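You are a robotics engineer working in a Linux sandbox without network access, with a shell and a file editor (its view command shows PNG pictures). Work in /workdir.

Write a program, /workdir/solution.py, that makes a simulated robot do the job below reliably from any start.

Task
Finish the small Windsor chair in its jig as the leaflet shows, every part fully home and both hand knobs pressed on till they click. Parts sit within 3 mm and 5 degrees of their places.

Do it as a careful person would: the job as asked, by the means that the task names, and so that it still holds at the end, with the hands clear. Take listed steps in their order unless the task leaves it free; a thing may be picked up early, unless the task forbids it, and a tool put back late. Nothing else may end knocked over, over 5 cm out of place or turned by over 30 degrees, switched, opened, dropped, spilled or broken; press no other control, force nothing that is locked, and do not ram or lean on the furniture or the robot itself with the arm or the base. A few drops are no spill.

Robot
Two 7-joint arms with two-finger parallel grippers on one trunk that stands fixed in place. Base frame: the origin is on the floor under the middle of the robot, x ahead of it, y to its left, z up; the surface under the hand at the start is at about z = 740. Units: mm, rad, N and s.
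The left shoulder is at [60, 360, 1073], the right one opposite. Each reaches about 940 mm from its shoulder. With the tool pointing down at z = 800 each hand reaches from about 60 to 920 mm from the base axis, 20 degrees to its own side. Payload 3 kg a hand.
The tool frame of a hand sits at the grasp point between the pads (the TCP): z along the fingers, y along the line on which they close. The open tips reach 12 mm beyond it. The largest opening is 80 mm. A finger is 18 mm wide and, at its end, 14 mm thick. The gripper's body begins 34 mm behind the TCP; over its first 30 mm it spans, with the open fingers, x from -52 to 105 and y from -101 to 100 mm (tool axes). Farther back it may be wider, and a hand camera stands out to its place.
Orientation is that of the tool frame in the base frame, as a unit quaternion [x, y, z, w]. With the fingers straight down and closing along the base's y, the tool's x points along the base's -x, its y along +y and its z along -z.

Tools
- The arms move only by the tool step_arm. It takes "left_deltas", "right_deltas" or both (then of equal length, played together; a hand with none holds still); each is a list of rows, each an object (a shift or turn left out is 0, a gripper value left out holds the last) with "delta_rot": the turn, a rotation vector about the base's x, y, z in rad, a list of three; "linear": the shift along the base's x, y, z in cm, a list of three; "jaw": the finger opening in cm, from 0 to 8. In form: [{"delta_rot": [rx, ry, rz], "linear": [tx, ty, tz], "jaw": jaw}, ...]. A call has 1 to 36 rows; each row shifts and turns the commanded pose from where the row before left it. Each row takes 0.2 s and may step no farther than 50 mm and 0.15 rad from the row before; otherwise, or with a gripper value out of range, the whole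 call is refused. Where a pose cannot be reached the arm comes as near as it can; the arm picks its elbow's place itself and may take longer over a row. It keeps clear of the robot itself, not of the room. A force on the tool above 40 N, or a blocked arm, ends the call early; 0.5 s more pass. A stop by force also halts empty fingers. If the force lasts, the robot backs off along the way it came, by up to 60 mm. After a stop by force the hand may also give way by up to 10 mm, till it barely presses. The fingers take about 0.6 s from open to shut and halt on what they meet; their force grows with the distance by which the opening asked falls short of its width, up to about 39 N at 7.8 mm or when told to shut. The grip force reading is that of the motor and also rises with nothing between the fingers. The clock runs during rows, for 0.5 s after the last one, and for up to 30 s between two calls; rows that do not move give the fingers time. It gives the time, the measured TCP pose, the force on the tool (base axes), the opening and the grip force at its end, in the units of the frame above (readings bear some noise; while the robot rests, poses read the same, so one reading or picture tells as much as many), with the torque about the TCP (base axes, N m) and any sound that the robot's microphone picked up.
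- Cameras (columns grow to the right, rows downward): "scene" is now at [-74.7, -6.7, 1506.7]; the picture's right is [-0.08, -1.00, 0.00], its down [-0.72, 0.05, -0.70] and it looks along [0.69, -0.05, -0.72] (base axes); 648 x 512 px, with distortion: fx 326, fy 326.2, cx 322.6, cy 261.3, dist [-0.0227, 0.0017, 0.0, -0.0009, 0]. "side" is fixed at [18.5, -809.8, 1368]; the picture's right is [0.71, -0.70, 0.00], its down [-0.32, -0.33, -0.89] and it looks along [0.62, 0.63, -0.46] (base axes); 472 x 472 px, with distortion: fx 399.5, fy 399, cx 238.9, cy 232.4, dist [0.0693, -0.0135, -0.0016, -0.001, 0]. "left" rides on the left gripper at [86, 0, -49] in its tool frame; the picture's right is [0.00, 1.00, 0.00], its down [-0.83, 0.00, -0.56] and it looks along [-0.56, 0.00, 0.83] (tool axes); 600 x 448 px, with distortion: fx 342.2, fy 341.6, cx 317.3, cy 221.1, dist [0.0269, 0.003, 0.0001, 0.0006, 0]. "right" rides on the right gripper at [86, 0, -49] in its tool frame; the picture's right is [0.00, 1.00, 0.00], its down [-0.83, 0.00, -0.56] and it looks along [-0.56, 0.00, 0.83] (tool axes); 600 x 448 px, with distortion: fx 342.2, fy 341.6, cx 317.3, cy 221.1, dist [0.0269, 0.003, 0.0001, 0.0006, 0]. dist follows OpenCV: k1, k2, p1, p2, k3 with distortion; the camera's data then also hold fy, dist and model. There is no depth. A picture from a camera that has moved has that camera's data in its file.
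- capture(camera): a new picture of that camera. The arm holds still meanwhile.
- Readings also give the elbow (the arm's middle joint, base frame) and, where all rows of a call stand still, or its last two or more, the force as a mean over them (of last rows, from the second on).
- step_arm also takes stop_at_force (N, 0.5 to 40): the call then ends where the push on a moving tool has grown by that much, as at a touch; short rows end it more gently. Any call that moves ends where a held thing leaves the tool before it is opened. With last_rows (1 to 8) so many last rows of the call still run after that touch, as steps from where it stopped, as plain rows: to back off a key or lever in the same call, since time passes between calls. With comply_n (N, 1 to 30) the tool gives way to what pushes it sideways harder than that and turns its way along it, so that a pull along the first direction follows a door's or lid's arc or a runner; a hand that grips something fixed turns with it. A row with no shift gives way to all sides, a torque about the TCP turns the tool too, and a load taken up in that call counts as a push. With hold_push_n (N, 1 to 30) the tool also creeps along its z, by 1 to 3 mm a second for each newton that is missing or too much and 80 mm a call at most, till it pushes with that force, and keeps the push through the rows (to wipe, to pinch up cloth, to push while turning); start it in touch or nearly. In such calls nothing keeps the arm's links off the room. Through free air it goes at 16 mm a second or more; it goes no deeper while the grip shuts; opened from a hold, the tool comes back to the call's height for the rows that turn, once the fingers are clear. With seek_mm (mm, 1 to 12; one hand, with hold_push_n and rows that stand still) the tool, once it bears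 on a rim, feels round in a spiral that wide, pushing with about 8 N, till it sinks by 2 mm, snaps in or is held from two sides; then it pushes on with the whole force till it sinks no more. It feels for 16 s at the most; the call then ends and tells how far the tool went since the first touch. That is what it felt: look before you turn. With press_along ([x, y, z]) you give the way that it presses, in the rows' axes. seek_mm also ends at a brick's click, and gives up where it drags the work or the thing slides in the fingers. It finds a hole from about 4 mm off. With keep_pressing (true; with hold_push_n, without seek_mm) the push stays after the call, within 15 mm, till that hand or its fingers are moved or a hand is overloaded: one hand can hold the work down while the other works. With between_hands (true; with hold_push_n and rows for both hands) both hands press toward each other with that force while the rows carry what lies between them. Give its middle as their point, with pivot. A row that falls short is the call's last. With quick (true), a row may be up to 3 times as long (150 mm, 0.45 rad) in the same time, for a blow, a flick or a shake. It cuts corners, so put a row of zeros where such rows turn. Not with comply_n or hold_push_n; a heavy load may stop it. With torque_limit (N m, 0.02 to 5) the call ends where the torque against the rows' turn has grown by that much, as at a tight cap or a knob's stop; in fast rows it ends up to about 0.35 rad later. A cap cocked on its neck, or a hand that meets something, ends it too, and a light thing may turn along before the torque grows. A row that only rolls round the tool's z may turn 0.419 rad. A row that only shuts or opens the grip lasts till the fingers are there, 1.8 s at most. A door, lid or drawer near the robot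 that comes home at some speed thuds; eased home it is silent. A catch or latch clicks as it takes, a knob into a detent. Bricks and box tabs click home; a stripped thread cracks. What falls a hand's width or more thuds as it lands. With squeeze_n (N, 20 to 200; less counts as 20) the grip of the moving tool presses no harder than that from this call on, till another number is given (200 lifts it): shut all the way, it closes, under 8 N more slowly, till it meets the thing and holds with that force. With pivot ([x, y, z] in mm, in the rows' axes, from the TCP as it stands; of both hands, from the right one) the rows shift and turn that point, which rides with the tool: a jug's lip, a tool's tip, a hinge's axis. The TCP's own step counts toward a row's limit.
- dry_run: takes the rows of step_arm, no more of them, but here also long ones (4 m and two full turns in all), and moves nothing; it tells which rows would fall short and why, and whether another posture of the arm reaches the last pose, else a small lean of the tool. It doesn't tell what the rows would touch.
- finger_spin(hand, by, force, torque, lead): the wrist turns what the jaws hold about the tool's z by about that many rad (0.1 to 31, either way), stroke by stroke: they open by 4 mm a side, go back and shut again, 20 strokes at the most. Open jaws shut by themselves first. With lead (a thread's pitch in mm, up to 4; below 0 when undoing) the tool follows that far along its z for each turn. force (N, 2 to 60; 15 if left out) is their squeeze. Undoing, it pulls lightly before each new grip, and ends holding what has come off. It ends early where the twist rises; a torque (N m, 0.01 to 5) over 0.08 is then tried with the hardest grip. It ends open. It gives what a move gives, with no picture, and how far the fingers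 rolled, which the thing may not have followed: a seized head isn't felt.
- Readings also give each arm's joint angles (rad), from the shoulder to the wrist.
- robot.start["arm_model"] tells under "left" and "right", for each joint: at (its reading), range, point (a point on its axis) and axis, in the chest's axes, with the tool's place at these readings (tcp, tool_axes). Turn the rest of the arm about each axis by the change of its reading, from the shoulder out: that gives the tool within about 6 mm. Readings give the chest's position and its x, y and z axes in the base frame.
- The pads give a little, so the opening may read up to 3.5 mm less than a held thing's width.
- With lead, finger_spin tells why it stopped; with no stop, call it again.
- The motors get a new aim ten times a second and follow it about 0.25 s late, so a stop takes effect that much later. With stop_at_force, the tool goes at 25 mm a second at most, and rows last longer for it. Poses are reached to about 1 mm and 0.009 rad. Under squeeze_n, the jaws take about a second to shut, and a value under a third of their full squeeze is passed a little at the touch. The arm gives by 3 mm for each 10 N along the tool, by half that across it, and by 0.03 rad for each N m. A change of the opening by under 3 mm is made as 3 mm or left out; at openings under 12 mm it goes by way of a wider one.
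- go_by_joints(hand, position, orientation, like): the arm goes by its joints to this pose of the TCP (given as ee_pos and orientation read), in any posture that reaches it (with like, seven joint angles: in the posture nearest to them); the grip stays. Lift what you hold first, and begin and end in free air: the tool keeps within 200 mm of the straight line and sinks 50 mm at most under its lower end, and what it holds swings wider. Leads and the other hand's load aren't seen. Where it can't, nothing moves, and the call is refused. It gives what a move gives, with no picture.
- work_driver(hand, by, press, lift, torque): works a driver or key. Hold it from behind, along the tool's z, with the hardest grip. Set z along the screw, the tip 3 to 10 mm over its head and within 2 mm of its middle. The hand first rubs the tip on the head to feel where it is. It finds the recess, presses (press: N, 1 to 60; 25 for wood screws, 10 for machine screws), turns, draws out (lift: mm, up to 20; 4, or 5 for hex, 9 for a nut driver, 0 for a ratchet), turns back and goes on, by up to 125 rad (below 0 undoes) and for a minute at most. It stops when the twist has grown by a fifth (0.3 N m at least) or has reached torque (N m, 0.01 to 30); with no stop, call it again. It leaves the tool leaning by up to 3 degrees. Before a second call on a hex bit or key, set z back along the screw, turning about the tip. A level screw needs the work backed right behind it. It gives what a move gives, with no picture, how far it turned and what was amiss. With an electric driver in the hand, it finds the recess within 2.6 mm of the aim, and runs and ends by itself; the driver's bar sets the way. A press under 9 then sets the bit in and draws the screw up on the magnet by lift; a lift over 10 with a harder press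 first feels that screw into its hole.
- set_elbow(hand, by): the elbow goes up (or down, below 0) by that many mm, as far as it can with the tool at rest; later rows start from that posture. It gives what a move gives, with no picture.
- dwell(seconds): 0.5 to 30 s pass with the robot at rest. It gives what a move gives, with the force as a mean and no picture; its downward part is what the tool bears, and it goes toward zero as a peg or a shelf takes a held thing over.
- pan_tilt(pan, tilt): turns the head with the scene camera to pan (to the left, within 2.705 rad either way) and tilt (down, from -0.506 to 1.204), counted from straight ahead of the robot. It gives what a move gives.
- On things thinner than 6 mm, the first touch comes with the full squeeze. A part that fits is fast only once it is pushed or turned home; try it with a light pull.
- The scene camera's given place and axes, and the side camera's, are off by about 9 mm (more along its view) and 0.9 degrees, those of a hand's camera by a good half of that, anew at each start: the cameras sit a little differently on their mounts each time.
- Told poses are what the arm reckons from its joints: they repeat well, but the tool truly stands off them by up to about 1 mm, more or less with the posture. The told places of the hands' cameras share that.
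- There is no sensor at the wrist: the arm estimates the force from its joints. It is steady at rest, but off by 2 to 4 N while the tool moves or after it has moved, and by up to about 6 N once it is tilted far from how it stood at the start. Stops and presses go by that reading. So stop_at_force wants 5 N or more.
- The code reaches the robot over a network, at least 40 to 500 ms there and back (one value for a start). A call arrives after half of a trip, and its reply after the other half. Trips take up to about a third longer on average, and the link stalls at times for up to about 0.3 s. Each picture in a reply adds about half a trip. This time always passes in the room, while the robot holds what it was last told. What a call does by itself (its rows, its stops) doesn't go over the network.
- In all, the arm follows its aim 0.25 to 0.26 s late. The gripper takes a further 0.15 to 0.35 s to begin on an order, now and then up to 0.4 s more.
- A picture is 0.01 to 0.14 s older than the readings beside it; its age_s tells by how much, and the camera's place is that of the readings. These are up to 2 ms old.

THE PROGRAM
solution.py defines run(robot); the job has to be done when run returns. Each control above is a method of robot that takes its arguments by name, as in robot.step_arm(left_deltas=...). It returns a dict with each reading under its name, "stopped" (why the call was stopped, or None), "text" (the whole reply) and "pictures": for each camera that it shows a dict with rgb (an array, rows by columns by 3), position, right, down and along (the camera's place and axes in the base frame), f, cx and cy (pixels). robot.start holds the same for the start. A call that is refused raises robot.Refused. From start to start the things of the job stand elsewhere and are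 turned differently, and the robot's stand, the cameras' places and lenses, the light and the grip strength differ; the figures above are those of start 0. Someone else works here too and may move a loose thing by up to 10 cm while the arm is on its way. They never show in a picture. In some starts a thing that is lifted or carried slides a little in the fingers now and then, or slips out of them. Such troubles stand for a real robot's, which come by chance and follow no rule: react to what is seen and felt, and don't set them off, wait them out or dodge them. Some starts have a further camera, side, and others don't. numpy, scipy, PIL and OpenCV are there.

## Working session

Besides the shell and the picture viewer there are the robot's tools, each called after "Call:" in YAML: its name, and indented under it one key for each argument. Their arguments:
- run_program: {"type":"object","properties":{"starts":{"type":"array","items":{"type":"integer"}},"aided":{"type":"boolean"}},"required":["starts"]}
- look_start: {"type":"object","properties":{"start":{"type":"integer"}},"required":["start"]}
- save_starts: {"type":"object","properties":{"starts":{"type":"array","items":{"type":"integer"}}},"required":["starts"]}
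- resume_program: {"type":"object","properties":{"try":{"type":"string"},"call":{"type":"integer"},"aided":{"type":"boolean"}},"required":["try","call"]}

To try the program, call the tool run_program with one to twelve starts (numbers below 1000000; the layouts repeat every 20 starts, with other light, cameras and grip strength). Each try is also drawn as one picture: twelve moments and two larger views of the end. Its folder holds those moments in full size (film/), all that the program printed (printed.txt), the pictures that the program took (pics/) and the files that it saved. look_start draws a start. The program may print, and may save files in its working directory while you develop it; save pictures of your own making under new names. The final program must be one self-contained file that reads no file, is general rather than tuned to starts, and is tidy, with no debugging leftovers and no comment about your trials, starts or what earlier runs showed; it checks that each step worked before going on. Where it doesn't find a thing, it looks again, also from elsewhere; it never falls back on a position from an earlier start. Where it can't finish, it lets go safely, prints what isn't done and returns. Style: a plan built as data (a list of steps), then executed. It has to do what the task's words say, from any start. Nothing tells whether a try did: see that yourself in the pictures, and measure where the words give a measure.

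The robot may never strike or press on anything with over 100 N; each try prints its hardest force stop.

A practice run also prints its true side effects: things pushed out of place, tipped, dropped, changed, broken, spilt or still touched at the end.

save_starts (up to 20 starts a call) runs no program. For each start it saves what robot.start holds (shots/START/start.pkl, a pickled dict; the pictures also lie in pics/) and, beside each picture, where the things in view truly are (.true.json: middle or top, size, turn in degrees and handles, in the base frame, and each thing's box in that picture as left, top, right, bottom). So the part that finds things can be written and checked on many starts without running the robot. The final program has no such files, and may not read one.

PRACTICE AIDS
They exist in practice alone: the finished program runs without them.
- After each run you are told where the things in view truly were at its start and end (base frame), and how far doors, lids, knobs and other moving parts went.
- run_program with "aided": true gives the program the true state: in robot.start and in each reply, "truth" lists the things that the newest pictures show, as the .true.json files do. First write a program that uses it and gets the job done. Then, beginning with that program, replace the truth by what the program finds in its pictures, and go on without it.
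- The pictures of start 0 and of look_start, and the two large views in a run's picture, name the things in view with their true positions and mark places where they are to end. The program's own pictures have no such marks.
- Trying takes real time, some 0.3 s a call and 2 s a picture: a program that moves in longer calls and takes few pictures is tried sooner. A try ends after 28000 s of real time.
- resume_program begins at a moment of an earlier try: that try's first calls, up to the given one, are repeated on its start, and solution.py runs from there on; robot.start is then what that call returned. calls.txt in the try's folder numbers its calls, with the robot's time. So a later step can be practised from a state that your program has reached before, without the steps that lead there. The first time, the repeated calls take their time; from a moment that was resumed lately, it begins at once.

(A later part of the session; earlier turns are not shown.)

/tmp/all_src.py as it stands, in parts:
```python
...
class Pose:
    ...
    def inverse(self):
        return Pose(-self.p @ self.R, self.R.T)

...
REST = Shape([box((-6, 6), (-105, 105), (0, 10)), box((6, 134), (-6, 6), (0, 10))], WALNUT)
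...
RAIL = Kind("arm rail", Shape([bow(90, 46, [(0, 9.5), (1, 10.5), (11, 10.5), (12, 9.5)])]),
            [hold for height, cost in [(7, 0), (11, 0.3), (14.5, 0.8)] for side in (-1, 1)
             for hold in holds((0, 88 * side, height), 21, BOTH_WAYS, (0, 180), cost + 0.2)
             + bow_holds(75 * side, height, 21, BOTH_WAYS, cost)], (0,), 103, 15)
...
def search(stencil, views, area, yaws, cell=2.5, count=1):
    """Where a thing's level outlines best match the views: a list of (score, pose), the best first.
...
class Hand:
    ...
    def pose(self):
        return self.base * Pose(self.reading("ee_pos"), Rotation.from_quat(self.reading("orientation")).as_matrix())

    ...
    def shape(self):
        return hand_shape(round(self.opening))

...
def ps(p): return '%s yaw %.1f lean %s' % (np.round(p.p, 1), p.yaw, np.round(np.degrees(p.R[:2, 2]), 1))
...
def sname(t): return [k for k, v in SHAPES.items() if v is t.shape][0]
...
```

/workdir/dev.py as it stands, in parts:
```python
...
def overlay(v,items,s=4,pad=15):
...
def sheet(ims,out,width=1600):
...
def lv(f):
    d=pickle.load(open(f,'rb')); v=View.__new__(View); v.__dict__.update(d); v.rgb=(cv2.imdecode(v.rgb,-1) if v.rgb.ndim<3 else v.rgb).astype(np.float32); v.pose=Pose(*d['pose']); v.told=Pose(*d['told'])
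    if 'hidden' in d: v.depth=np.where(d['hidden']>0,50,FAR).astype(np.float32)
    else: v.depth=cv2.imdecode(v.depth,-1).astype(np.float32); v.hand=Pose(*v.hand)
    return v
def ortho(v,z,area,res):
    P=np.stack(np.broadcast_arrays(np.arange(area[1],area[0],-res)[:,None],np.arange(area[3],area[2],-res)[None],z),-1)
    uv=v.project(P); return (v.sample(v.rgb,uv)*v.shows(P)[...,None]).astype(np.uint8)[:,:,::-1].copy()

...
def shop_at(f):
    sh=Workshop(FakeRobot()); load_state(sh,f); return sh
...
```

```bash
cd /workdir && cat src/g_shop.py dev.py
```

```text
# ---------------------------------------------------------------- the workshop

BENCH_HEIGHT = 740.0
BENCH_AREA = (-260, 300, -640, 480)
ALL_ROUND, HALF_ROUND = range(0, 360, 3), range(-90, 90, 3)
PROPPED = (30, 30, 8, 0.06, 0.06, 0.3)

# Views as (azimuth from the shoulder's bearing, elevation, distance, aside), mirrored for the right hand.
SEAT_VIEWS = [(40, 56, 230, 0), (40, 56, 260, 100), (40, 56, 260, -100), (60, 45, 220, 0), (10, 30, 230, 0),
              (10, 85, 210, 0), (-30, 70, 200, 0), (-40, 35, 230, 0), (-85, 55, 220, 0)]
# Views as (x, y, azimuth, elevation, distance), likewise; each further list is for what the one before didn't show.
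BENCH_VIEWS = [[(-110, 60, -20, 75, 400), (40, 260, 0, 75, 460), (0, 260, -70, 65, 440), (-60, 400, 0, 75, 440)],
               [(120, 120, -80, 70, 420), (-150, 250, 20, 80, 380), (-60, 100, -40, 45, 480), (100, 380, -20, 60, 440)]]


class Workshop:
    """Both hands and all that is known of the bench."""

    def __init__(self, robot):
        self.robot = robot
        readings = dict(robot.start)
        self.hands = [Hand(robot, side, readings) for side in ("left", "right")]
        self.things = [Thing(SEAT, Pose()), Thing(JIG, Pose())]

    def other(self, hand):
        return self.hands[hand is self.hands[0]]

    def loose(self, kind):
        return [thing for thing in self.things if thing.kind is kind and not thing.home]

    def standing(self, *without):
        held = [hand.load.thing for hand in self.hands if hand.load]
        return [(t.shape, t.pose) for t in self.things if not (t.lost or t in without or t in held)]

    def room(self, hand, also=()):
        other = self.other(hand)
        carried = [(other.load.thing.shape, other.pose * other.load.pose)] if other.load else []
        return Room(hand, self.standing() + [(other.shape, other.pose)] + other.posture.balls + carried + list(also))

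    # ------------------------------------------------------------ getting about

    def travel(self, hand, goal, jaw=None, insist=True):
        """Takes a hand to the goal on a clear way; if it insists, the other one is sent aside where there is none."""
        if hand.winding > 1.3 and not hand.load:
            self.park(hand)
        opening = max(hand.opening, jaw or 0)
        way = self.room(hand).route(goal, opening)
        if way is None and insist:
            self.park(self.other(hand))
            way = self.room(hand).route(goal, opening)
        try:
            if way is None:
                raise Blocked(f"there is no clear way for the {hand.side} hand")
            hand.follow(way, jaw)
        except Blocked as e:  #R         except Blocked:
            note("  barred", hand.side, e, goal.p)  #D
            hand.barred.append(goal)
            raise

    def park(self, hand):
        goal = hand.base * hand.rest
        if not hand.pose.near(goal, 10):
            way = self.room(hand).route(goal, hand.opening)
            if way is None:
                note("  no way to park", hand.side)  #D
                way = [hand.pose.shifted(max(0, 300 - hand.pose.p[2]) * Z), goal]
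            hand.follow(way)
        if hand.winding > 0.6:
            hand.unwind()

    def visit(self, hand, wish, sight, also=(), insist=True):
        """Takes a hand to a vantage, or to the next best if it can't get there."""
        for tries_left in range(4, -1, -1):
            pose = self.room(hand, also).vantage(*wish, sight)
            try:
                return hand.pose.near(pose, 5) or self.travel(hand, pose, 80, insist)
            except Blocked:
                if not tries_left:
                    raise

    def look(self, hand):
        """A picture from where the hand is, without what the other hand hides."""
        other = self.other(hand)
        return keep(hand.look().behind([(other.shape, other.pose)], 4), hand)  #R         return hand.look().behind([(other.shape, other.pose)], 4)

    def look_at(self, hand, targets, azimuth, elevation, distance, aside=0.0, without=()):
        sight = Room(hand, [t for t in self.standing(*without) if t[0] is not UNEXPLORED] + [(DISCS, Pose(BENCH * Z))])
        self.visit(hand, (targets, azimuth, elevation, distance, aside), sight)
        return self.look(hand)

    def look_round(self, hand, wishes):
        views = [self.look_at(hand, (x, y * hand.sign, BENCH), azimuth * hand.sign, *rest, without=self.things)
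                 for x, y, azimuth, *rest in wishes]
        self.park(hand)
        return views

    def bare(self, views, *without, ahead=0.0):
        """The views without what the known things hide, but for the given ones."""
        return [view.behind([t for t in self.standing(*without) if t[0] is not UNEXPLORED], ahead=ahead) for view in views]

    # ------------------------------------------------------------ finding things

    def find_seat(self):
        """Places the seat roughly from the head's camera, then finely from each hand's."""
        for hand in self.hands:
            hand.go(hand.rest)
        height = BENCH_HEIGHT - BENCH
        for pan in (None, 0.0, 0.35, -0.35):
            if pan is not None:
                self.hands[0].call("pan_tilt", pan=pan, tilt=0.75)
            view = View(self.hands[0].call("capture", camera="scene")["pictures"]["scene"])
            score, seat = search(SEAT.stencil(2, height) + DISCS.stencil(2, height), [view],
                                 (300, 850, -400, 400), range(-30, 31, 3))[0]
            note("seat", score, ps(seat))  #D
            if score > 0.45:
                break
        else:
            raise Trouble("the seat isn't to be seen")
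        for hand in self.hands:
            hand.base = seat.shifted(height * Z).inverse()
        self.things.append(Thing(UNEXPLORED, Pose()))

    def calibrate(self, hand):
        ahead = bearing(-hand.shoulder)
        views = [self.look_at(hand, (0, 0, 0), ahead + azimuth * hand.sign, *rest) for azimuth, *rest in SEAT_VIEWS]
        hand.mount, hand.base = calibrate(views)
        note("calibrated", ps(hand.base.inverse()), hand.mount.to(Pose()))  #D

    def seek(self, shape, views, stencil, yaws, height=0.0, freedom=FLAT, area=BENCH_AREA):
        """Places where a shape may lie on the bench, as (how well it matches, pose), the likeliest first."""
        found = []
        for score, guess in search(stencil, views, area, yaws, count=5):
            pose, share = fit(shape, guess.shifted((BENCH + height) * Z), views, freedom)
            found.append((0.5 * (share + score), pose))
        found.sort(key=lambda f: -f[0])
        note("seek", [(round(s, 2), np.round(p.p).astype(int).tolist(), round(p.yaw)) for s, p in found[:3]])  #D
        return found

    def seek_part(self, kind, views, area=BENCH_AREA):
        height, freedom = (8, PROPPED) if kind is RAIL else (0, FLAT)
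        return self.seek(kind.shape, views, kind.shape.stencil(3, BENCH + height), [0] if kind is KNOB else ALL_ROUND,
                         height, freedom, area)

    def seek_holder(self, shape, contents, views):
        """The likeliest place of a rack or block, judged by how well its parts show there too."""
        def filled(pose):
            return np.mean([fit(kind.shape, pose * spot, views, FLAT, 3)[1] for kind, spot in contents[::2]])

        places = [(match, pose * level(0, 0, 0, spin)) for (match, pose), spin
                  in product(self.seek(shape, views, shape.stencil(2, BENCH), HALF_ROUND)[:3], (0, 180))]
        return max(((0.4 * match + 0.6 * filled(pose), pose) for match, pose in places), key=lambda f: f[0])

    def take_stock(self, views):
        """Notes the large things that the views show, each hiding its place from the next."""
        for kind in (RAIL, CREST):
            match, pose = self.seek_part(kind, self.bare(views, ahead=30))[0]
            note(kind.name, match)  #D
            if match < 0.6:
                raise Trouble(f"the {kind.name} isn't to be seen")
            self.things.append(Thing(kind.shape, pose, kind))
        for shape, contents in ((BLOCK, IN_BLOCK), (RACK, IN_RACK)):
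            match, pose = self.seek_holder(shape, contents, self.bare(views, ahead=30))
            note(contents[0][0].name, match, ps(pose))  #D
            if match < 0.45:
                raise Trouble(f"the {contents[0][0].name}s aren't to be seen")
            holder = Thing(shape, pose)
            self.things += [holder] + [Thing(kind.shape, pose * spot, kind, holder) for kind, spot in contents]
        foot = [(np.array([[0, 210, BENCH], [0, -210, BENCH]]), WHITE)]
        score, pose = search(foot, self.bare(views, ahead=30), (130, 400, -500, 400), range(-45, 46, 2))[0]
        note("leaflet", score, ps(pose))  #D
        if score > 0.6:
            self.things.append(Thing(LEAFLET, pose.shifted(BENCH * Z)))
        for shape, outline, yaws in ((OTHER_KIT, Shape(OTHER_KIT.solids[:1], WALNUT), HALF_ROUND), (REST, REST, ALL_ROUND)):
            match, pose = self.seek(outline, self.bare(views, ahead=30), outline.stencil(2, BENCH), yaws)[0]
            if match > 0.3:
                self.things.append(Thing(shape, pose))
        for match, pose in self.seek_part(KNOB, self.bare(views, ahead=30)):
            if match > 0.6 and all(np.linalg.norm(pose.p - knob.pose.p) > 15 for knob in self.loose(KNOB)):
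                self.things.append(Thing(KNOB.shape, level(*pose.p), KNOB))
        if len(self.loose(KNOB)) < 2:
            raise Trouble("the hand knobs aren't both to be seen")

    def survey(self):
        """Looks over the bench from both hands, and notes the parts and all else that stands there."""
        self.find_seat()
        known, views = self.things[:2], []
        for attempt, wishes in enumerate(BENCH_VIEWS):
            for hand in self.hands:
                if attempt == 0:
                    self.calibrate(hand)
                views += self.look_round(hand, wishes)
            self.things = list(known)
            try:
                return self.take_stock(views)
            except Trouble as missing:
                self.things, trouble = known + [Thing(UNEXPLORED, Pose())], missing
        raise trouble

    def inspect(self, hand, things):
        """Measures things that stand together from close by, from two sides."""
        points = np.concatenate([thing.pose(thing.shape.points) for thing in things])
        middle, size = (points.min(0) + points.max(0)) / 2, np.ptp(points, axis=0).max()
        ahead = bearing(middle - hand.shoulder)
        targets = middle + 0.3 * size * np.array([X, -X, Y, -Y])
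        views = [self.look_at(hand, targets, ahead + aside * hand.sign, 55, 150 + 0.55 * size, without=things)
                 for aside in (35, -35)]
        for thing in things:
            clear, freedom = self.bare(views, thing), PROPPED if thing.kind is RAIL else FLAT
            pose, share = max((fit(thing.shape, thing.pose, clear, freedom, reach) for reach in (5, 11)), key=lambda f: f[1])
            note("inspect", thing.kind.name, share, ps(pose), pose.p - thing.pose.p, [v.tag for v in views])  #D
            if share > 0.5:
                thing.pose, thing.measured = pose, True

    def lookouts(self, thing):
        """Yields ever more views, with the area that they cover: first round a thing's last place, then the whole bench."""
        x, y, _ = thing.pose(thing.shape.points).mean(0)
        hand = self.hands[int(y < 0)]
        self.park(self.other(hand))
        ahead = bearing((x, y, 0) - hand.shoulder)
        views = [self.look_at(hand, (x, y, BENCH), ahead + aside, 70, 400) for aside in (35, -35)]
        x, y, _ = thing.pose.p
        yield views, (x - 180, x + 180, y - 180, y + 180)
        self.park(hand)
        for wishes in BENCH_VIEWS:
            for hand in self.hands:
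                views += self.look_round(hand, wishes)
            yield views, BENCH_AREA

    def refind(self, thing):
        """Finds a part that isn't where it was, and with it the holder in which it stands."""
        group = [t for t in self.things if t.holder is thing.holder] if thing.holder else []
        for views, area in self.lookouts(thing):
            if thing.holder:
                holder = thing.holder
                contents = [(t.kind, holder.pose.inverse() * t.pose) for t in group]
                match, pose = self.seek_holder(holder.shape, contents, self.bare(views, holder, *group, ahead=30))
                if match > 0.45:
                    holder.pose, thing.lost = pose, False
                    for t, (_, spot) in zip(group, contents):
                        t.pose, t.measured = pose * spot, False
                    return
            else:
                match, pose = self.seek_part(thing.kind, self.bare(views), area)[0]
                if match > 0.6:
                    thing.pose, thing.lost = pose, False
                    return
        raise Trouble(f"the {thing.kind.name} isn't to be seen anywhere")
import pickle,glob,sys,time,os
_src=''.join(open(f).read() for f in sorted(glob.glob('/workdir/src/[a-z]_*.py')))
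open('/tmp/all_src.py','w').write(_src)
exec(compile(_src,'/tmp/all_src.py','exec'))
np.set_printoptions(suppress=True,linewidth=200,precision=2)
def ld(f):
    r=pickle.load(open(f,'rb')); return list(r['pictures'].values())[0] if 'pictures' in r else r
DBG['log']='print'
def ps_(p): return '%s yaw %.2f z-axis %s'%(np.round(p.p,2),p.yaw,np.round(np.degrees(p.R[:2,2]),2))
def overlay(v,items,s=4,pad=15):
    px=[v.project(p(sh.points)) for sh,p in items]; px=np.concatenate(px); H,W=v.rgb.shape[:2]
    a=np.clip(px.min(0)-pad,0,[W-9,H-9]).astype(int); b=np.clip(px.max(0)+pad,a+8,[W,H]).astype(int)
    im=cv2.resize(np.clip(v.rgb[a[1]:b[1],a[0]:b[0],::-1],0,255).astype(np.uint8),None,fx=s,fy=s,interpolation=cv2.INTER_CUBIC)
    for sh,p in items:
        P,n,f,w=v.edges(sh,p,1.5)
        for q,ww,g in zip(v.project(p(P)),w,f):
            cv2.circle(im,tuple(np.round(((q-a+.5)*s-.5)*8).astype(int).tolist()),8,(0,255,0) if ww>.5 and np.linalg.norm(q-g)<.9 else (0,0,255),-1,cv2.LINE_AA,3)
    return im[::-1,::-1]
def sheet(ims,out,width=1600):
    rows=[[]]
    for i in ims:
        i=i[:,:width]
        if rows[-1] and sum(j.shape[1] for j in rows[-1])+i.shape[1]>width: rows.append([])
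        rows[-1].append(i)
    R=[]
    for r in rows:
        h=max(i.shape[0] for i in r); x=np.hstack([np.pad(i,((0,h-i.shape[0]),(0,0),(0,0))) for i in r]); R.append(x)
    w=max(x.shape[1] for x in R)
    cv2.imwrite(out,np.vstack([np.pad(x,((0,0),(0,w-x.shape[1]),(0,0))) for x in R]))
def lv(f):
    d=pickle.load(open(f,'rb')); v=View.__new__(View); v.__dict__.update(d); v.rgb=(cv2.imdecode(v.rgb,-1) if v.rgb.ndim<3 else v.rgb).astype(np.float32); v.pose=Pose(*d['pose']); v.told=Pose(*d['told'])
    if 'hidden' in d: v.depth=np.where(d['hidden']>0,50,FAR).astype(np.float32)
    else: v.depth=cv2.imdecode(v.depth,-1).astype(np.float32); v.hand=Pose(*v.hand)
    return v
def ortho(v,z,area,res):
    P=np.stack(np.broadcast_arrays(np.arange(area[1],area[0],-res)[:,None],np.arange(area[3],area[2],-res)[None],z),-1)
    uv=v.project(P); return (v.sample(v.rgb,uv)*v.shows(P)[...,None]).astype(np.uint8)[:,:,::-1].copy()

class FakeRobot:
    start={}
def shop_at(f):
    sh=Workshop(FakeRobot()); load_state(sh,f); return sh
def rgb(v): return v.rgb.astype(np.uint8)[::-1,::-1,::-1]
def cost(shape,pose,views):
    e=[]
    for v in views:
        E=v.edges(shape,pose,1.5); r=((v.project(pose(E[0]))-E[2])*E[1]).sum(1); e.append(np.minimum(r*r,1)*E[3]+(1-E[3]))
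    return np.concatenate(e).mean()
def tune(make,p0,pose,views,step,freedom=FLAT):
    p=np.array(p0,float)
    for it in range(3):
        for k in range(len(p)):
            c=[]
            for d in (-2,-1,0,1,2):
                q=p.copy(); q[k]+=d*step[k]/(1+it); sh=make(*q); po,_=fit(sh,pose,views,freedom,reach=3); c.append((cost(sh,po,views),d,q,po))
            _,_,p,pose=min(c,key=lambda c:c[:2])
    return p,round(float(cost(make(*p),pose,views)),2),ps(pose)
import re
def events(run,pat):
    """(dir, step name, call, line) of log lines"""
    for f in sorted(glob.glob(f'runs/{run}/log.txt')):
        name=None
        for l in open(f):
            m=re.search(r'== (\D+ \d of \d)',l)
            if m: name=m.group(1)
            if re.search(pat,l) and l[0]=='[': yield os.path.dirname(f),name,int(l[1:].split()[0]),l
HOMES={s.name:s for s in PLAN}
def upright(v,at,w,z0,z1,res=0.1):
    d=unit((at-v.pose.p)*(1,1,0)); r=np.cross(d,Z)
    P=at+np.arange(-w,w,res)[None,:,None]*r+np.arange(z1,z0,-res)[:,None,None]*Z
    return v.sample(v.rgb,v.project(P),cv2.INTER_CUBIC).clip(0,255).astype(np.uint8)[:,:,::-1].copy()
def cases(run,what,kinds):
    for f in sorted(glob.glob(f'runs/{run}/case*.pkl')):
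        c=pickle.load(open(f,'rb'))
        if c['what']!=what or c['kind'] not in kinds: continue
        d=os.path.dirname(f); vs=[]
        for tag,po,dep in c['views']:
            v=lv(f'{d}/{tag}.pkl'); v.pose=Pose(*po); v.depth=cv2.imdecode(dep,-1).astype(np.float32); vs.append(v)
        if c['backdrop']: vs.append(vs[1].less(lv(f"{d}/{c['backdrop']}.pkl")))
        yield f[5:].replace('_start',':').replace('case','').replace('.pkl',''),KINDS[c['kind']],Pose(*c['tool']),Pose(*c['expected']),Pose(*c['pose']),vs
```

View /workdir/start0/pics/000_side.png

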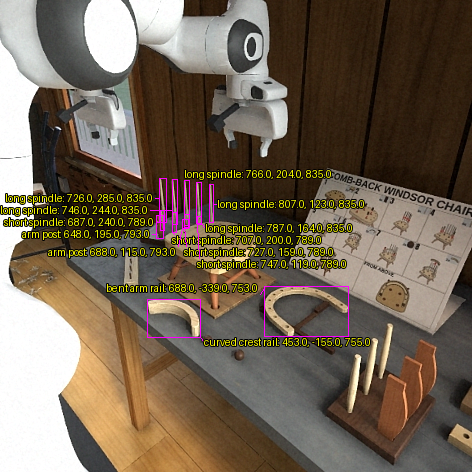

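```bash
cd /workdir && ls runs | tail -40 && ls runs/022_start120 | grep -v -E '^(p[0-9]+|case|state)' && ls runs/022_start120/film && grep -n "crest" runs/022_start120/log.txt | head -20 && tail -30 runs/022_start120/log.txt | cut -c1-260
```

```text
014_start2
015_start7
016_start7
017_start100
017_start101
017_start102
017_start103
017_start104
017_start105
017_start106
017_start107
017_start108
017_start109
017_start110
017_start111
018_start101
019_start108
019_start109
019_start112
019_start113
019_start114
019_start115
019_start116
019_start117
019_start118
019_start119
020_start119
021_start117
022_start120
022_start121
022_start122
022_start123
022_start124
022_start125
022_start126
022_start127
022_start130
022_start131
022_start138
022_start139
calls.txt
film
film.png
log.txt
pics
printed.txt
solution.py
00_0s.png
01_34s.png
02_79s.png
03_123s.png
04_180s.png
05_282s.png
06_396s.png
07_610s.png
08_718s.png
09_839s.png
10_1035s.png
11_1177s.png
11:[89 85s cpu7] crest rail 0.81
325:[669 827s cpu70] inspect crest rail 0.97 [-243.5  -70.1 -135. ] yaw 9.8 lean [0. 0.] [-0.28  0.38 -0.  ] ['p666', 'p669']
326:[669 827s cpu70] == crest rail 1 of 1 right cost 2.85 tilt 15 [ 87.19 -51.73  18.  ] az 64 54
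339:[695 854s cpu74] RETRY crest rail 1 of 1 the crest rail can't be made out in the fingers
343:[710 877s cpu76] inspect crest rail 0.00 [-243.9  -69.9 -135. ] yaw 9.8 lean [0. 0.] [0. 0. 0.] ['p707', 'p710']
344:[710 877s cpu76] RETRY crest rail 1 of 1 the crest rail isn't where it was
354:[782 956s cpu81] RETRY crest rail 1 of 1 the crest rail isn't to be seen anywhere
358:[846 1027s cpu86] RETRY crest rail 1 of 1 the crest rail isn't to be seen anywhere
367:[915 1103s cpu91] RETRY crest rail 1 of 1 the crest rail isn't to be seen anywhere
375:[983 1177s cpu95] RETRY crest rail 1 of 1 the crest rail isn't to be seen anywhere
387:<run_path>.Trouble: the crest rail isn't to be seen anywhere
[855 1039s cpu86]   elbow right -49.51 [ 0.09 -0.52 -0.26  2.37 -0.14  1.29 -0.1 ] [ -1.54 -10.34  -0.48]
[856 1040s cpu86]   elbow right -49.51 [ 0.09 -0.52 -0.26  2.37 -0.14  1.29 -0.1 ] [ -1.54 -10.34  -0.48]
[884 1068s cpu88] seek [(0.35, [18, 139, -135], -64), (0.35, [20, 40, -135], -65), (0.33, [20, -147, -135], 66)]
[907 1096s cpu89]   elbow right -61.05 [ 0.38 -0.66 -0.25  2.64 -0.15  1.14 -0.45] [  2.48 -12.76  -0.38]
[908 1097s cpu89]   elbow right -60.79 [ 0.38 -0.66 -0.25  2.64 -0.15  1.14 -0.45] [  2.48 -12.76  -0.38]
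[915 1103s cpu89]   elbow right -69.27 [-0.02 -0.5  -0.17  2.36 -0.09  1.29 -0.14] [-1.27 -6.74 -0.28]
[915 1103s cpu91] seek [(0.36, [20, 40, -135], -48), (0.33, [27, -161, -135], 76), (0.32, [14, -649, -135], -19)]
[915 1103s cpu91] RETRY crest rail 1 of 1 the crest rail isn't to be seen anywhere
[921 1111s cpu91] seek [(0.26, [-172, 6, -135], -5), (0.24, [-198, 49, -135], 29), (0.24, [-137, 43, -135], 149)]
[951 1142s cpu93] seek [(0.38, [17, 135, -135], -62), (0.37, [12, 36, -135], -40), (0.35, [24, -158, -135], 72)]
[966 1159s cpu93]   elbow left 57.06 [ 0.13 -0.52 -0.3   2.36 -0.15  1.29 -0.09] [-2.02 11.78 -0.34]
[967 1160s cpu93]   elbow left 56.59 [ 0.13 -0.52 -0.3   2.36 -0.15  1.29 -0.09] [-2.02 11.78 -0.34]
[982 1176s cpu93]   elbow right -57.24 [ 0.13 -0.53 -0.3   2.36 -0.16  1.29 -0.08] [ -2.04 -11.94  -0.05]
[983 1177s cpu93]   elbow right -57.25 [ 0.13 -0.53 -0.3   2.36 -0.16  1.29 -0.08] [ -2.04 -11.94  -0.05]
[983 1177s cpu95] seek [(0.35, [25, -160, -135], 74), (0.35, [11, 37, -135], -38), (0.34, [14, -649, -135], -24)]
[983 1177s cpu95] RETRY crest rail 1 of 1 the crest rail isn't to be seen anywhere
[983 1177s cpu95] TROUBLE Traceback (most recent call last):
  File "solution.py", line 1633, in run
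    shop.do(step); save_state(shop,k+1)
    ~~~~~~~^^^^^^
  File "solution.py", line 1560, in do
    grasp = self.choose(step)
  File "solution.py", line 1317, in choose
    self.refind(thing)
    ~~~~~~~~~~~^^^^^^^
  File "solution.py", line 1265, in refind
    raise Trouble(f"the {thing.kind.name} isn't to be seen anywhere")
<run_path>.Trouble: the crest rail isn't to be seen anywhere

[983 1177s cpu95] STATE 99
```

```bash
cd /workdir && sed -n 326,343p runs/022_start120/log.txt | cut -c1-300; echo; grep -n -A14 "== crest" runs/022_start130/log.txt | cut -c1-300; echo; grep -h "== crest\|== arm rail" runs/022*/log.txt runs/019*/log.txt | cut -c1-200
```

```text
[669 827s cpu70] == crest rail 1 of 1 right cost 2.85 tilt 15 [ 87.19 -51.73  18.  ] az 64 54
[673 831s cpu70]   elbow right -50.94 [-0.14  0.3   0.56  2.66  0.7   0.02 -1.43] [-14.25 -26.14  -8.43]
[674 832s cpu70]   elbow right -50.53 [-0.14  0.3   0.56  2.66  0.7   0.02 -1.43] [-14.29 -26.19  -8.34]
[678 834s cpu71] before grip 0.96 [0.09 1.27 0.03] p678
[682 838s cpu71] before grip 0.98 [0.39 0.86 0.25] p682
[683 840s cpu71] gripped right [-149.16 -106.66 -116.69] F [ 0.1 -0.6  1. ] T [-0.07  0.2   0.06] open 19.10
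[684 841s cpu71] lifted right [-149.84 -106.87  -77.69] F [-0.7  0.3 -3.7] T [-0.01 -0.1  -0.25] open 19.10
[689 848s cpu72]   anchor 0.37 [0.17 0.29 0.39] p688
[689 848s cpu72]   anchor 1.00 [-0.05  0.11 -0.24] p689
[689 848s cpu73] in hand 0.35 [  1.2   2.3 179.4] yaw 0.2 lean [-0.6 -1.1] moved [ 2.5   2.35 -6.57  1.06 -0.43 -0.12] [0.36, 0.38, 0.31]
[695 854s cpu73]   anchor 0.43 [0.05 0.37 0.37] p694
[695 854s cpu73]   anchor 1.00 [-0.04  0.11 -0.22] p695
[695 854s cpu74] in hand 0.35 [ -1.4  -1.6 193.8] yaw 0.1 lean [-0.6 -2.6] moved [-1.37 -1.01  7.93  2.48 -0.64  0.48] [0.36, 0.33, 0.35]
[695 854s cpu74] RETRY crest rail 1 of 1 the crest rail can't be made out in the fingers
[698 860s cpu75]   elbow right 78.65 [-0.02 -0.5   0.3   2.51  0.39  0.98 -1.05] [-1.68 11.57  2.2 ]
[699 861s cpu75]   elbow right 52.23 [-0.02 -0.5   0.3   2.51  0.39  0.98 -1.05] [-1.69 11.6   2.01]
[704 871s cpu75]   ! right step_arm [-151.14 -108.67  -65.49] F [-0.8 -0.  -2.3] open 29.00 ['heard: thud']
[710 877s cpu76] inspect crest rail 0.00 [-243.9  -69.9 -135. ] yaw 9.8 lean [0. 0.] [0. 0. 0.] ['p707', 'p710']

326:[674 856s cpu77] == crest rail 1 of 1 right cost 1.48 tilt 15 [104.   0.  18.] az 88 90
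327-[680 863s cpu77] before grip 0.99 [ 0.36  1.34 -0.31] p680
328-[684 866s cpu77] before grip 0.98 [-0.47  1.33 -0.52] p684
329-[685 867s cpu77] gripped right [ -53.02 -297.4  -117.59] F [ 0.1 -0.   1.2] T [-0.04  0.02  0.09] open 18.80
330-[686 869s cpu77] lifted right [ -52.92 -297.62  -76.99] F [ 0.6 -1.6 -2.9] T [ 0.29 -0.02 -0.02] open 18.80
331-[688 874s cpu79]   ! right step_arm [  -3.78 -154.51  198.97] F [ 0.3 -2.6 -0. ] open 0.00 ['heard: thud', 'stopped in row 13 (right hand): the held thing left the tool; the commanded pose is now the measured one']
332-[688 874s cpu79] RETRY crest rail 1 of 1 the crest rail slipped out of the fingers
333-[688 874s cpu79] TROUBLE Traceback (most recent call last):
334-  File "solution.py", line 1633, in run
335-    shop.do(step); save_state(shop,k+1)
336-    ~~~~~~~^^^^^^
337-  File "solution.py", line 1565, in do
338-    self.put(grasp)
339-    ~~~~~~~~^^^^^^^
340-  File "solution.py", line 1485, in put

[560 696s cpu59] == arm rail 1 of 1 right cost 3.45 tilt 0 [ 0.  88.  14.5] az 79 0
[669 827s cpu70] == crest rail 1 of 1 right cost 2.85 tilt 15 [ 87.19 -51.73  18.  ] az 64 54
[540 860s cpu60] == arm rail 1 of 1 right cost 3.54 tilt 0 [ 0.  88.  14.5] az -11 180
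[652 1041s cpu72] == crest rail 1 of 1 right cost 5.08 tilt 15 [ 96.39 -35.79  18.  ] az 175 66
[719 1133s cpu108] == crest rail 1 of 1 right cost 5.39 tilt 15 [ 96.39 -35.79  18.  ] az 175 66
[539 746s cpu57] == arm rail 1 of 1 right cost 3.32 tilt 15 [ 38.78 -85.     7.  ] az 17 15
[652 911s cpu70] == crest rail 1 of 1 left cost 2.54 tilt 15 [102.08 -18.3   18.  ] az 25 -102
[583 807s cpu60] == arm rail 1 of 1 right cost 4.26 tilt 0 [ 0. 88. 11.] az -89 180
[687 970s cpu71] == crest rail 1 of 1 right cost 1.05 tilt 15 [104.   0.  18.] az 83 90
[643 794s cpu72] == arm rail 1 of 1 right cost 4.28 tilt 0 [ 0.  88.  14.5] az 2 180
[751 928s cpu83] == crest rail 1 of 1 right cost 2.92 tilt 15 [102.08  18.3   18.  ] az 42 -78
[561 655s cpu59] == arm rail 1 of 1 right cost 2.56 tilt 15 [ 0.  88.  14.5] az 0 0
[670 795s cpu71] == crest rail 1 of 1 right cost 1.85 tilt 30 [102.08 -18.3   18.  ] az 55 78
[532 603s cpu54] == arm rail 1 of 1 left cost 4.23 tilt 0 [ 0.  88.  14.5] az 7 0
[644 739s cpu67] == crest rail 1 of 1 right cost 4.97 tilt 30 [104.   0.  18.] az -53 90
[558 694s cpu61] == arm rail 1 of 1 right cost 3.39 tilt 30 [ 38.78 -85.    11.  ] az -66 15
[674 856s cpu77] == crest rail 1 of 1 right cost 1.48 tilt 15 [104.   0.  18.] az 88 90
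[538 725s cpu57] == arm rail 1 of 1 right cost 3.26 tilt 0 [ 0.  88.  14.5] az 150 0
[649 874s cpu68] == crest rail 1 of 1 right cost 1.34 tilt 0 [102.08 -18.3   18.  ] az 75 78
[541 660s cpu57] == arm rail 1 of 1 right cost 3.03 tilt 0 [  0.  -88.   14.5] az -5 0
[670 824s cpu70] == crest rail 1 of 1 left cost 1.21 tilt 0 [104.   0.  18.] az -92 -90
[546 657s cpu58] == arm rail 1 of 1 right cost 3.19 tilt 0 [ 0.  88.  14.5] az 15 0
[670 812s cpu73] == crest rail 1 of 1 left cost 1.26 tilt 15 [104.   0.  18.] az -93 -90
[542 714s cpu62] == arm rail 1 of 1 right cost 3.43 tilt 0 [ 0.  88.  14.5] az 5 180
[650 871s cpu72] == crest rail 1 of 1 left cost 7.87 tilt 30 [ 96.39 -35.79  18.  ] az -21 -114
[674 906s cpu74] == crest rail 1 of 1 left cost 1.70 tilt 15 [104.   0.  18.] az -2 -90
[528 590s cpu62] == arm rail 1 of 1 right cost 0.56 tilt 0 [  0. -88.   7.] az 5 0
[636 716s cpu72] == crest rail 1 of 1 right cost 1.27 tilt 0 [104.   0.  18.] az 87 90
[585 667s cpu68] == arm rail 1 of 1 right cost 2.94 tilt 0 [ 0. 88.  7.] az -3 180
[701 816s cpu82] == crest rail 1 of 1 right cost 0.88 tilt 15 [104.   0.  18.] az -34 90
[724 839s cpu83] == crest rail 1 of 1 right cost 0.86 tilt 15 [104.   0.  18.] az -36 90
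[562 702s cpu70] == arm rail 1 of 1 right cost 2.69 tilt 0 [  0.  -88.   14.5] az 2 0
[678 840s cpu81] == crest rail 1 of 1 right cost 1.78 tilt 15 [ 96.39 -35.79  18.  ] az -9 66
[546 667s cpu67] == arm rail 1 of 1 right cost 4.34 tilt 0 [  0.  -88.   14.5] az -97 0
[671 833s cpu81] == crest rail 1 of 1 left cost 1.25 tilt 15 [104.   0.  18.] az -74 -90
[557 646s cpu65] == arm rail 1 of 1 right cost 3.48 tilt 15 [ 38.78 -85.     7.  ] az 12 15
[773 915s cpu94] == crest rail 1 of 1 left cost 1.17 tilt 0 [104.   0.  18.] az -62 -90
[544 686s cpu68] == arm rail 1 of 1 right cost 2.26 tilt 0 [  0.  -88.   14.5] az -38 0
[661 825s cpu81] == crest rail 1 of 1 right cost 1.22 tilt 0 [104.   0.  18.] az 90 90
[525 587s cpu62] == arm rail 1 of 1 right cost 2.31 tilt 15 [ 0. 88. 11.] az 130 0
[635 718s cpu73] == crest rail 1 of 1 right cost 2.56 tilt 15 [ 96.39 -35.79  18.  ] az 65 66
[547 717s cpu65] == arm rail 1 of 1 right cost 3.43 tilt 0 [ 0.  88.  14.5] az 15 0
[733 976s cpu87] == crest rail 1 of 1 left cost 1.26 tilt 15 [104.   0.  18.] az -93 -90
```

```bash
cd /workdir && for d in runs/017* runs/019* runs/022*; do python - "$d" <<'E'
import sys,re
d=sys.argv[1]; name=None; out=[]
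for l in open(d+'/log.txt'):
    m=re.search(r'== (\D+ \d) of \d (\w+) cost \S+ tilt (\d+)',l)
    if m: name=m.group(1)+' t'+m.group(3); first=True
    if 'in hand' in l and first:
        first=False
        v=[float(x) for x in re.search(r'moved \[([^\]]*)\]',l).group(1).split()]
        if abs(v[2])>2.5 or max(map(abs,v[3:]))>3: out.append('%s z%.0f r%.0f'%(name,v[2],max(map(abs,v[3:]))))
    if 'slipped' in l and 'RETRY' in l: out.append(name+' SLIP')
if out: print(d[5:],out)
E
done
```

```text
017_start100 ['long spindle 2 t50 z-4 r0']
017_start101 ['long spindle 2 t10 z-8 r0']
017_start102 ['hand knob 1 t0 z3 r1']
017_start103 ['wedge 4 t30 z-3 r1', 'hand knob 1 t0 z3 r1']
017_start105 ['wedge 2 t0 z1 r3', 'wedge 3 t0 z1 r3', 'wedge 4 t0 z1 r3']
017_start107 ['hand knob 1 t0 z3 r1']
017_start108 ['short spindle 1 t40 z-5 r1']
019_start114 ['arm rail 1 t0 z-1 r4']
022_start120 ['long spindle 5 t10 z-24 r0', 'crest rail 1 t15 z-7 r1']
022_start125 ['wedge 2 t0 z-3 r1', 'hand knob 2 t15 z-3 r0', 'crest rail 1 t30 z-5 r4']
022_start130 ['long spindle 1 t10 z-16 r0', 'crest rail 1 t15 SLIP']
022_start138 ['long spindle 1 t10 z-6 r0', 'arm post 1 t0 z-3 r0']
```

```bash
cd /workdir && grep -n "inspect arm\|arm rail\|seek" runs/022_start126/log.txt | cut -c1-220 | head -20; cat > t.py <<'E'
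from dev import *
sh=shop_at('runs/022_start126/state579.pkl')
for t in sh.things:
    if not t.home: print(sname(t),ps(t.pose))
import re
l=[l for l in open('runs/022_start126/log.txt') if 'inspect arm' in l]
if l:
    tags=re.findall(r'p\d+',l[-1]); ims=[]
    for tg in tags:
        v=lv(f'runs/022_start126/{tg}.pkl'); ims.append(overlay(v,[(t.shape,t.pose) for t in sh.things if t.shape in (RAIL.shape,REST)],2,30))
    sheet(ims,'v/a.png')
E
python t.py
```

```text
7:[88 75s cpu5] seek [(0.79, [107, -330, -130], 97), (0.53, [95, -327, -130], 54), (0.5, [119, -320, -132], 156)]
8:[88 75s cpu5] arm rail 0.79
9:[88 75s cpu7] seek [(0.78, [-196, -311, -135], 11), (0.54, [-195, -315, -135], 25), (0.5, [-195, -303, -135], -19)]
11:[88 75s cpu8] seek [(0.83, [-140, 290, -135], -10), (0.69, [-138, 301, -135], -10), (0.67, [-143, 272, -135], -10)]
13:[88 75s cpu10] seek [(0.71, [57, 277, -135], -25), (0.44, [68, 300, -135], -25), (0.41, [38, 286, -135], -25)]
16:[88 75s cpu14] seek [(0.56, [-55, -525, -135], 0), (0.49, [-54, -504, -135], -1), (0.39, [-54, -496, -135], -1)]
17:[88 75s cpu15] seek [(0.6, [6, -281, -135], 0), (0.45, [6, -274, -135], 0), (0.43, [70, 445, -135], 90)]
18:[88 75s cpu16] seek [(0.73, [-191, -278, -135], 2), (0.71, [-166, -69, -135], -2), (0.45, [-166, -56, -135], -3)]
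89:[236 276s cpu30] inspect arm post 0.86 [ -11.2  259.7 -129. ] yaw -25.3 lean [-0. -0.] [ 0.28  0.22 -0.  ] ['p233', 'p236']
90:[236 276s cpu30] inspect arm post 0.78 [  26.3  341.1 -129. ] yaw -22.0 lean [-0. -0.] [-0.02 -0.06 -0.  ] ['p233', 'p236']
251:[579 710s cpu60] RETRY arm rail 1 of 1 neither hand can take the part to its place
252:[579 710s cpu60] RETRY arm rail 1 of 1 neither hand can take the part to its place
253:[579 710s cpu61] RETRY arm rail 1 of 1 neither hand can take the part to its place
254:[579 710s cpu61] RETRY arm rail 1 of 1 neither hand can take the part to its place
255:[579 710s cpu62] RETRY arm rail 1 of 1 neither hand can take the part to its place
256:[579 710s cpu62] RETRY arm rail 1 of 1 neither hand can take the part to its place
SEAT [0. 0. 0.] yaw 0.0 lean [0. 0.]
JIG [0. 0. 0.] yaw 0.0 lean [0. 0.]
RAIL [ 106.6 -329.5 -130.4] yaw 97.0 lean [1.9 2.7]
CREST [-195.8 -311.  -135. ] yaw 10.6 lean [ 0. -0.]
BLOCK [-140.2  290.3 -135. ] yaw 170.4 lean [-0. -0.]
RACK [  57.3  277.2 -135. ] yaw -24.8 lean [-0. -0.]
LEAFLET [ 257.5 -147.5 -135. ] yaw -5.0 lean [0. 0.]
OTHER_KIT [ -54.6 -525.1 -135. ] yaw -0.2 lean [-0.  0.]
REST [   6.  -280.7 -135. ] yaw -0.2 lean [0. 0.]
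KNOB [-191.3 -278.3 -135. ] yaw 0.0 lean [0. 0.]
KNOB [-166.4  -68.6 -135. ] yaw 0.0 lean [0. 0.]
```

```bash
cd /workdir && cat > t.py <<'E'
from dev import *
for f in sorted(glob.glob('runs/02[2]*/state0[0-9][0-9].pkl')+glob.glob('runs/019*/state0[0-9][0-9].pkl')):
    sh=shop_at(f); r=[t for t in sh.things if t.shape is RAIL.shape]; s=[t for t in sh.things if t.shape is REST]
    if r: print(f[5:17],'rail',ps(r[0].pose),' rest in rail', ps(r[0].pose.inverse()*s[0].pose) if s else None)
sh=shop_at('runs/022_start126/state579.pkl')
ims=[]
for f in sorted(glob.glob('runs/022_start126/p0[78]*.pkl')):
    v=lv(f); ims.append(ortho(v,-128,(-120,260,-520,-140),1))
sheet(ims,'v/a.png')
E
python t.py
```

```text
019_start108 rail [ 138.  -262.5 -134.2] yaw -174.6 lean [2.  0.3]  rest in rail [132.3   5.4  -5.6] yaw 174.6 lean [2.  0.1]
019_start109 rail [  46.7 -251.3 -123.2] yaw 4.5 lean [ 0.2 -0.3]  rest in rail [-41.8 -25.4 -11.8] yaw -4.5 lean [-0.2  0.3]
019_start112 rail [  84.2 -322.2 -127.2] yaw 177.2 lean [1.7 3.5]  rest in rail [ 78.9 -39.4  -7.5] yaw -177.6 lean [1.6 3.6]
019_start113 rail [  22.1 -269.6 -123.9] yaw 1.9 lean [-0.2 -0. ]  rest in rail [ -8.   -0.1 -11.1] yaw 0.1 lean [0.2 0. ]
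019_start114 rail [  84.1 -298.1 -128.3] yaw -96.7 lean [-1.8  5. ]  rest in rail [ 15.3 -46.8  -6. ] yaw 85.3 lean [4.8 2.4]
019_start115 rail [  34.9 -293.4 -123.3] yaw -2.8 lean [-0.6 -0.1]  rest in rail [ -7.8   0.7 -11.7] yaw -0.0 lean [0.5 0.1]
019_start116 rail [  62.8 -289.9 -127.8] yaw -37.7 lean [ 3.8 -0. ]  rest in rail [-38.7 -32.9 -10.6] yaw 21.4 lean [-3.1 -2.3]
019_start117 rail [ 151.5 -313.1 -127.2] yaw 129.6 lean [-0.1  4.4]  rest in rail [75.9 69.9 -6.6] yaw -102.8 lean [-3.4  2.7]
019_start118 rail [   7.4 -275.7 -123.5] yaw -5.4 lean [-0.1 -0.3]  rest in rail [ -8.   -0.3 -11.5] yaw 0.0 lean [0.1 0.3]
019_start119 rail [ -13.9 -333.4 -123.3] yaw 15.4 lean [-0.3  0.3]  rest in rail [ -7.5   0.8 -11.6] yaw -0.1 lean [ 0.2 -0.3]
022_start120 rail [  69.2 -276.1 -127.5] yaw 79.4 lean [ 4.4 -0.1]  rest in rail [-16.5  59.2 -12.3] yaw -79.1 lean [-0.8  4.3]
022_start121 rail [ 109.7 -334.6 -133.3] yaw 169.1 lean [ 4.6 -1.2]  rest in rail [ 99.6 -70.1 -10.3] yaw 170.3 lean [ 4.7 -0.3]
022_start122 rail [  46.3 -318.7 -124.1] yaw 2.4 lean [ 0.5 -0.1]  rest in rail [ -8.9  -0.1 -11. ] yaw -0.1 lean [-0.5  0.1]
022_start123 rail [  69.4 -394.6 -133.9] yaw 91.1 lean [ 1.6 -0.1]  rest in rail [123.2  55.9  -2.9] yaw -93.1 lean [0.1 1.6]
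022_start124 rail [ 124.9 -251.9 -134.7] yaw -177.9 lean [2.  0.2]  rest in rail [131.4  27.9  -5.1] yaw 178.9 lean [2.  0.1]
022_start125 rail [  48.8 -322.6 -131.2] yaw -0.5 lean [-2.8 -2.3]  rest in rail [-43.3  41.7  -3.3] yaw 0.4 lean [2.8 2.3]
022_start126 rail [ 106.6 -329.5 -130.4] yaw 97.0 lean [1.9 2.7]  rest in rail [60.8 93.8 -5.6] yaw -97.2 lean [-2.5  2.2]
022_start127 rail [ -43.  -311.8 -125.5] yaw 7.5 lean [-0.1 -0.3]  rest in rail [-8.9  1.5 -9.5] yaw -0.1 lean [0.2 0.3]
022_start130 rail [  86.7 -285.2 -129.1] yaw -80.4 lean [4.1 0. ]  rest in rail [-18.6 -77.6 -11.7] yaw 80.3 lean [-0.7 -4.1]
022_start131 rail [ 114.4 -301.5 -134.6] yaw 150.0 lean [ 1.6 -0.4]  rest in rail [107.3  27.   -3.4] yaw -150.3 lean [1.5 0.5]
022_start138 rail [   8.2 -275.5 -124.1] yaw -5.2 lean [ 0.4 -0.3]  rest in rail [ -8.9  -0.3 -11. ] yaw -0.2 lean [-0.4  0.3]
022_start139 rail [ -14.9 -333.6 -124.5] yaw 15.3 lean [ 0.1 -0.2]  rest in rail [ -8.6   0.9 -10.5] yaw -0.3 lean [-0.   0.3]
```

View /workdir/v/a.png

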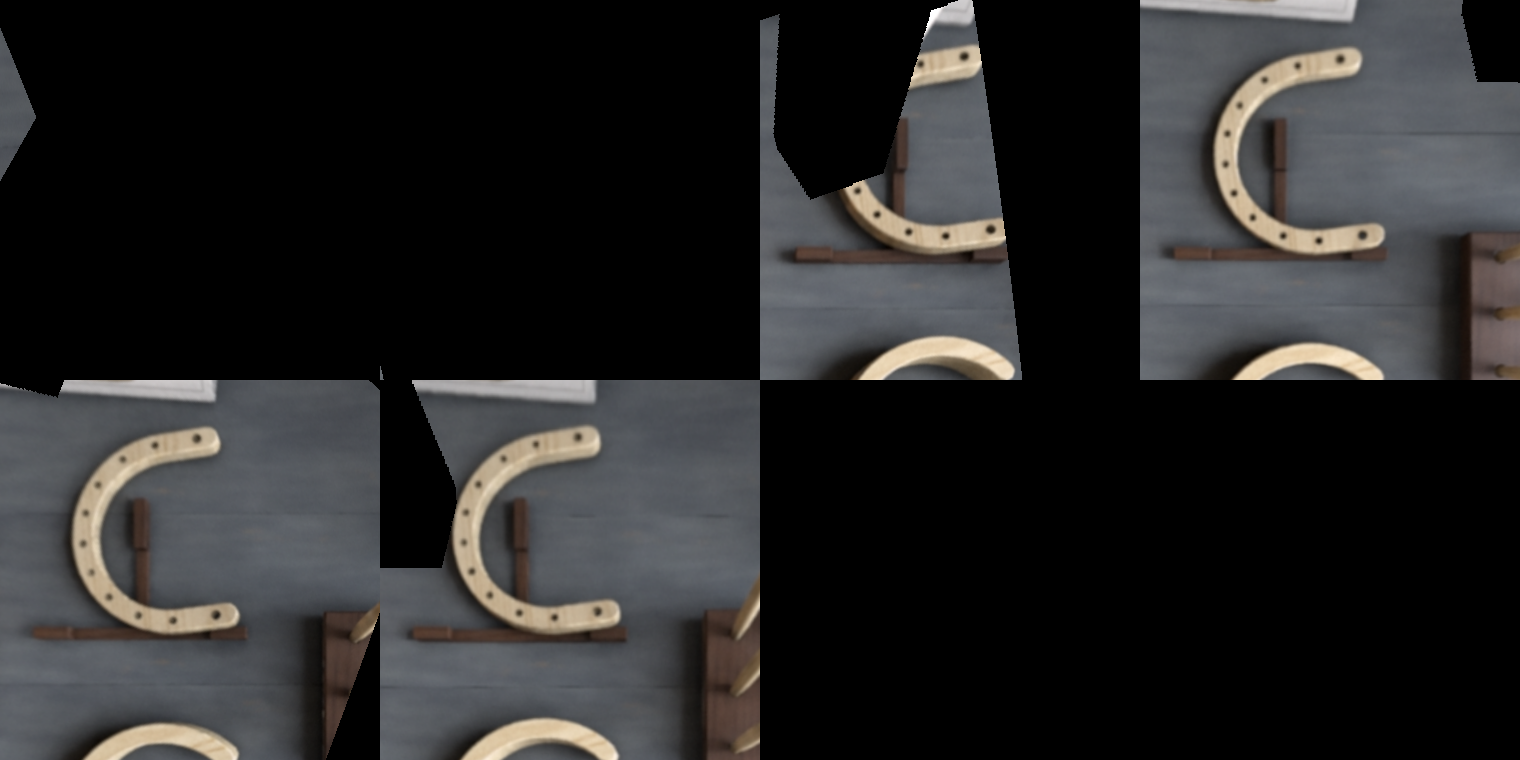

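```bash
cd /workdir && cat > t.py <<'E'
from dev import *
ims=[]
for run in ('022_start123','022_start131','022_start124'):
    sh=shop_at(sorted(glob.glob(f'runs/{run}/state0*.pkl'))[0])
    l=[l for l in open(f'runs/{run}/log.txt') if 'inspect arm rail' in l][-1]
    vs=[lv(f'runs/{run}/{tg}.pkl') for tg in re.findall(r'p\d+',l)]
    rest=[t for t in sh.things if t.shape is REST][0]
    for v in vs: ims.append(overlay(v,[(REST,rest.pose)],3,12))
sheet(ims,'v/a.png')
E
python t.py
```

```text
(no output)
```

View /workdir/v/a.png

```text
read_image /workdir/v/a.png failed: ret.returncode=1, ret.stderr=b'convert: the picture is 1104x4548 pixels; each side may be at most 4096\n'
```

```bash
cd /workdir && python -c "
import cv2
a=cv2.imread('v/a.png'); a=cv2.resize(a,None,fx=.55,fy=.55,interpolation=cv2.INTER_AREA); h=a.shape[0]//2
import numpy as np
cv2.imwrite('v/a.png',np.hstack([a[:h],a[h:2*h]]))"
```

```text
(no output)
```

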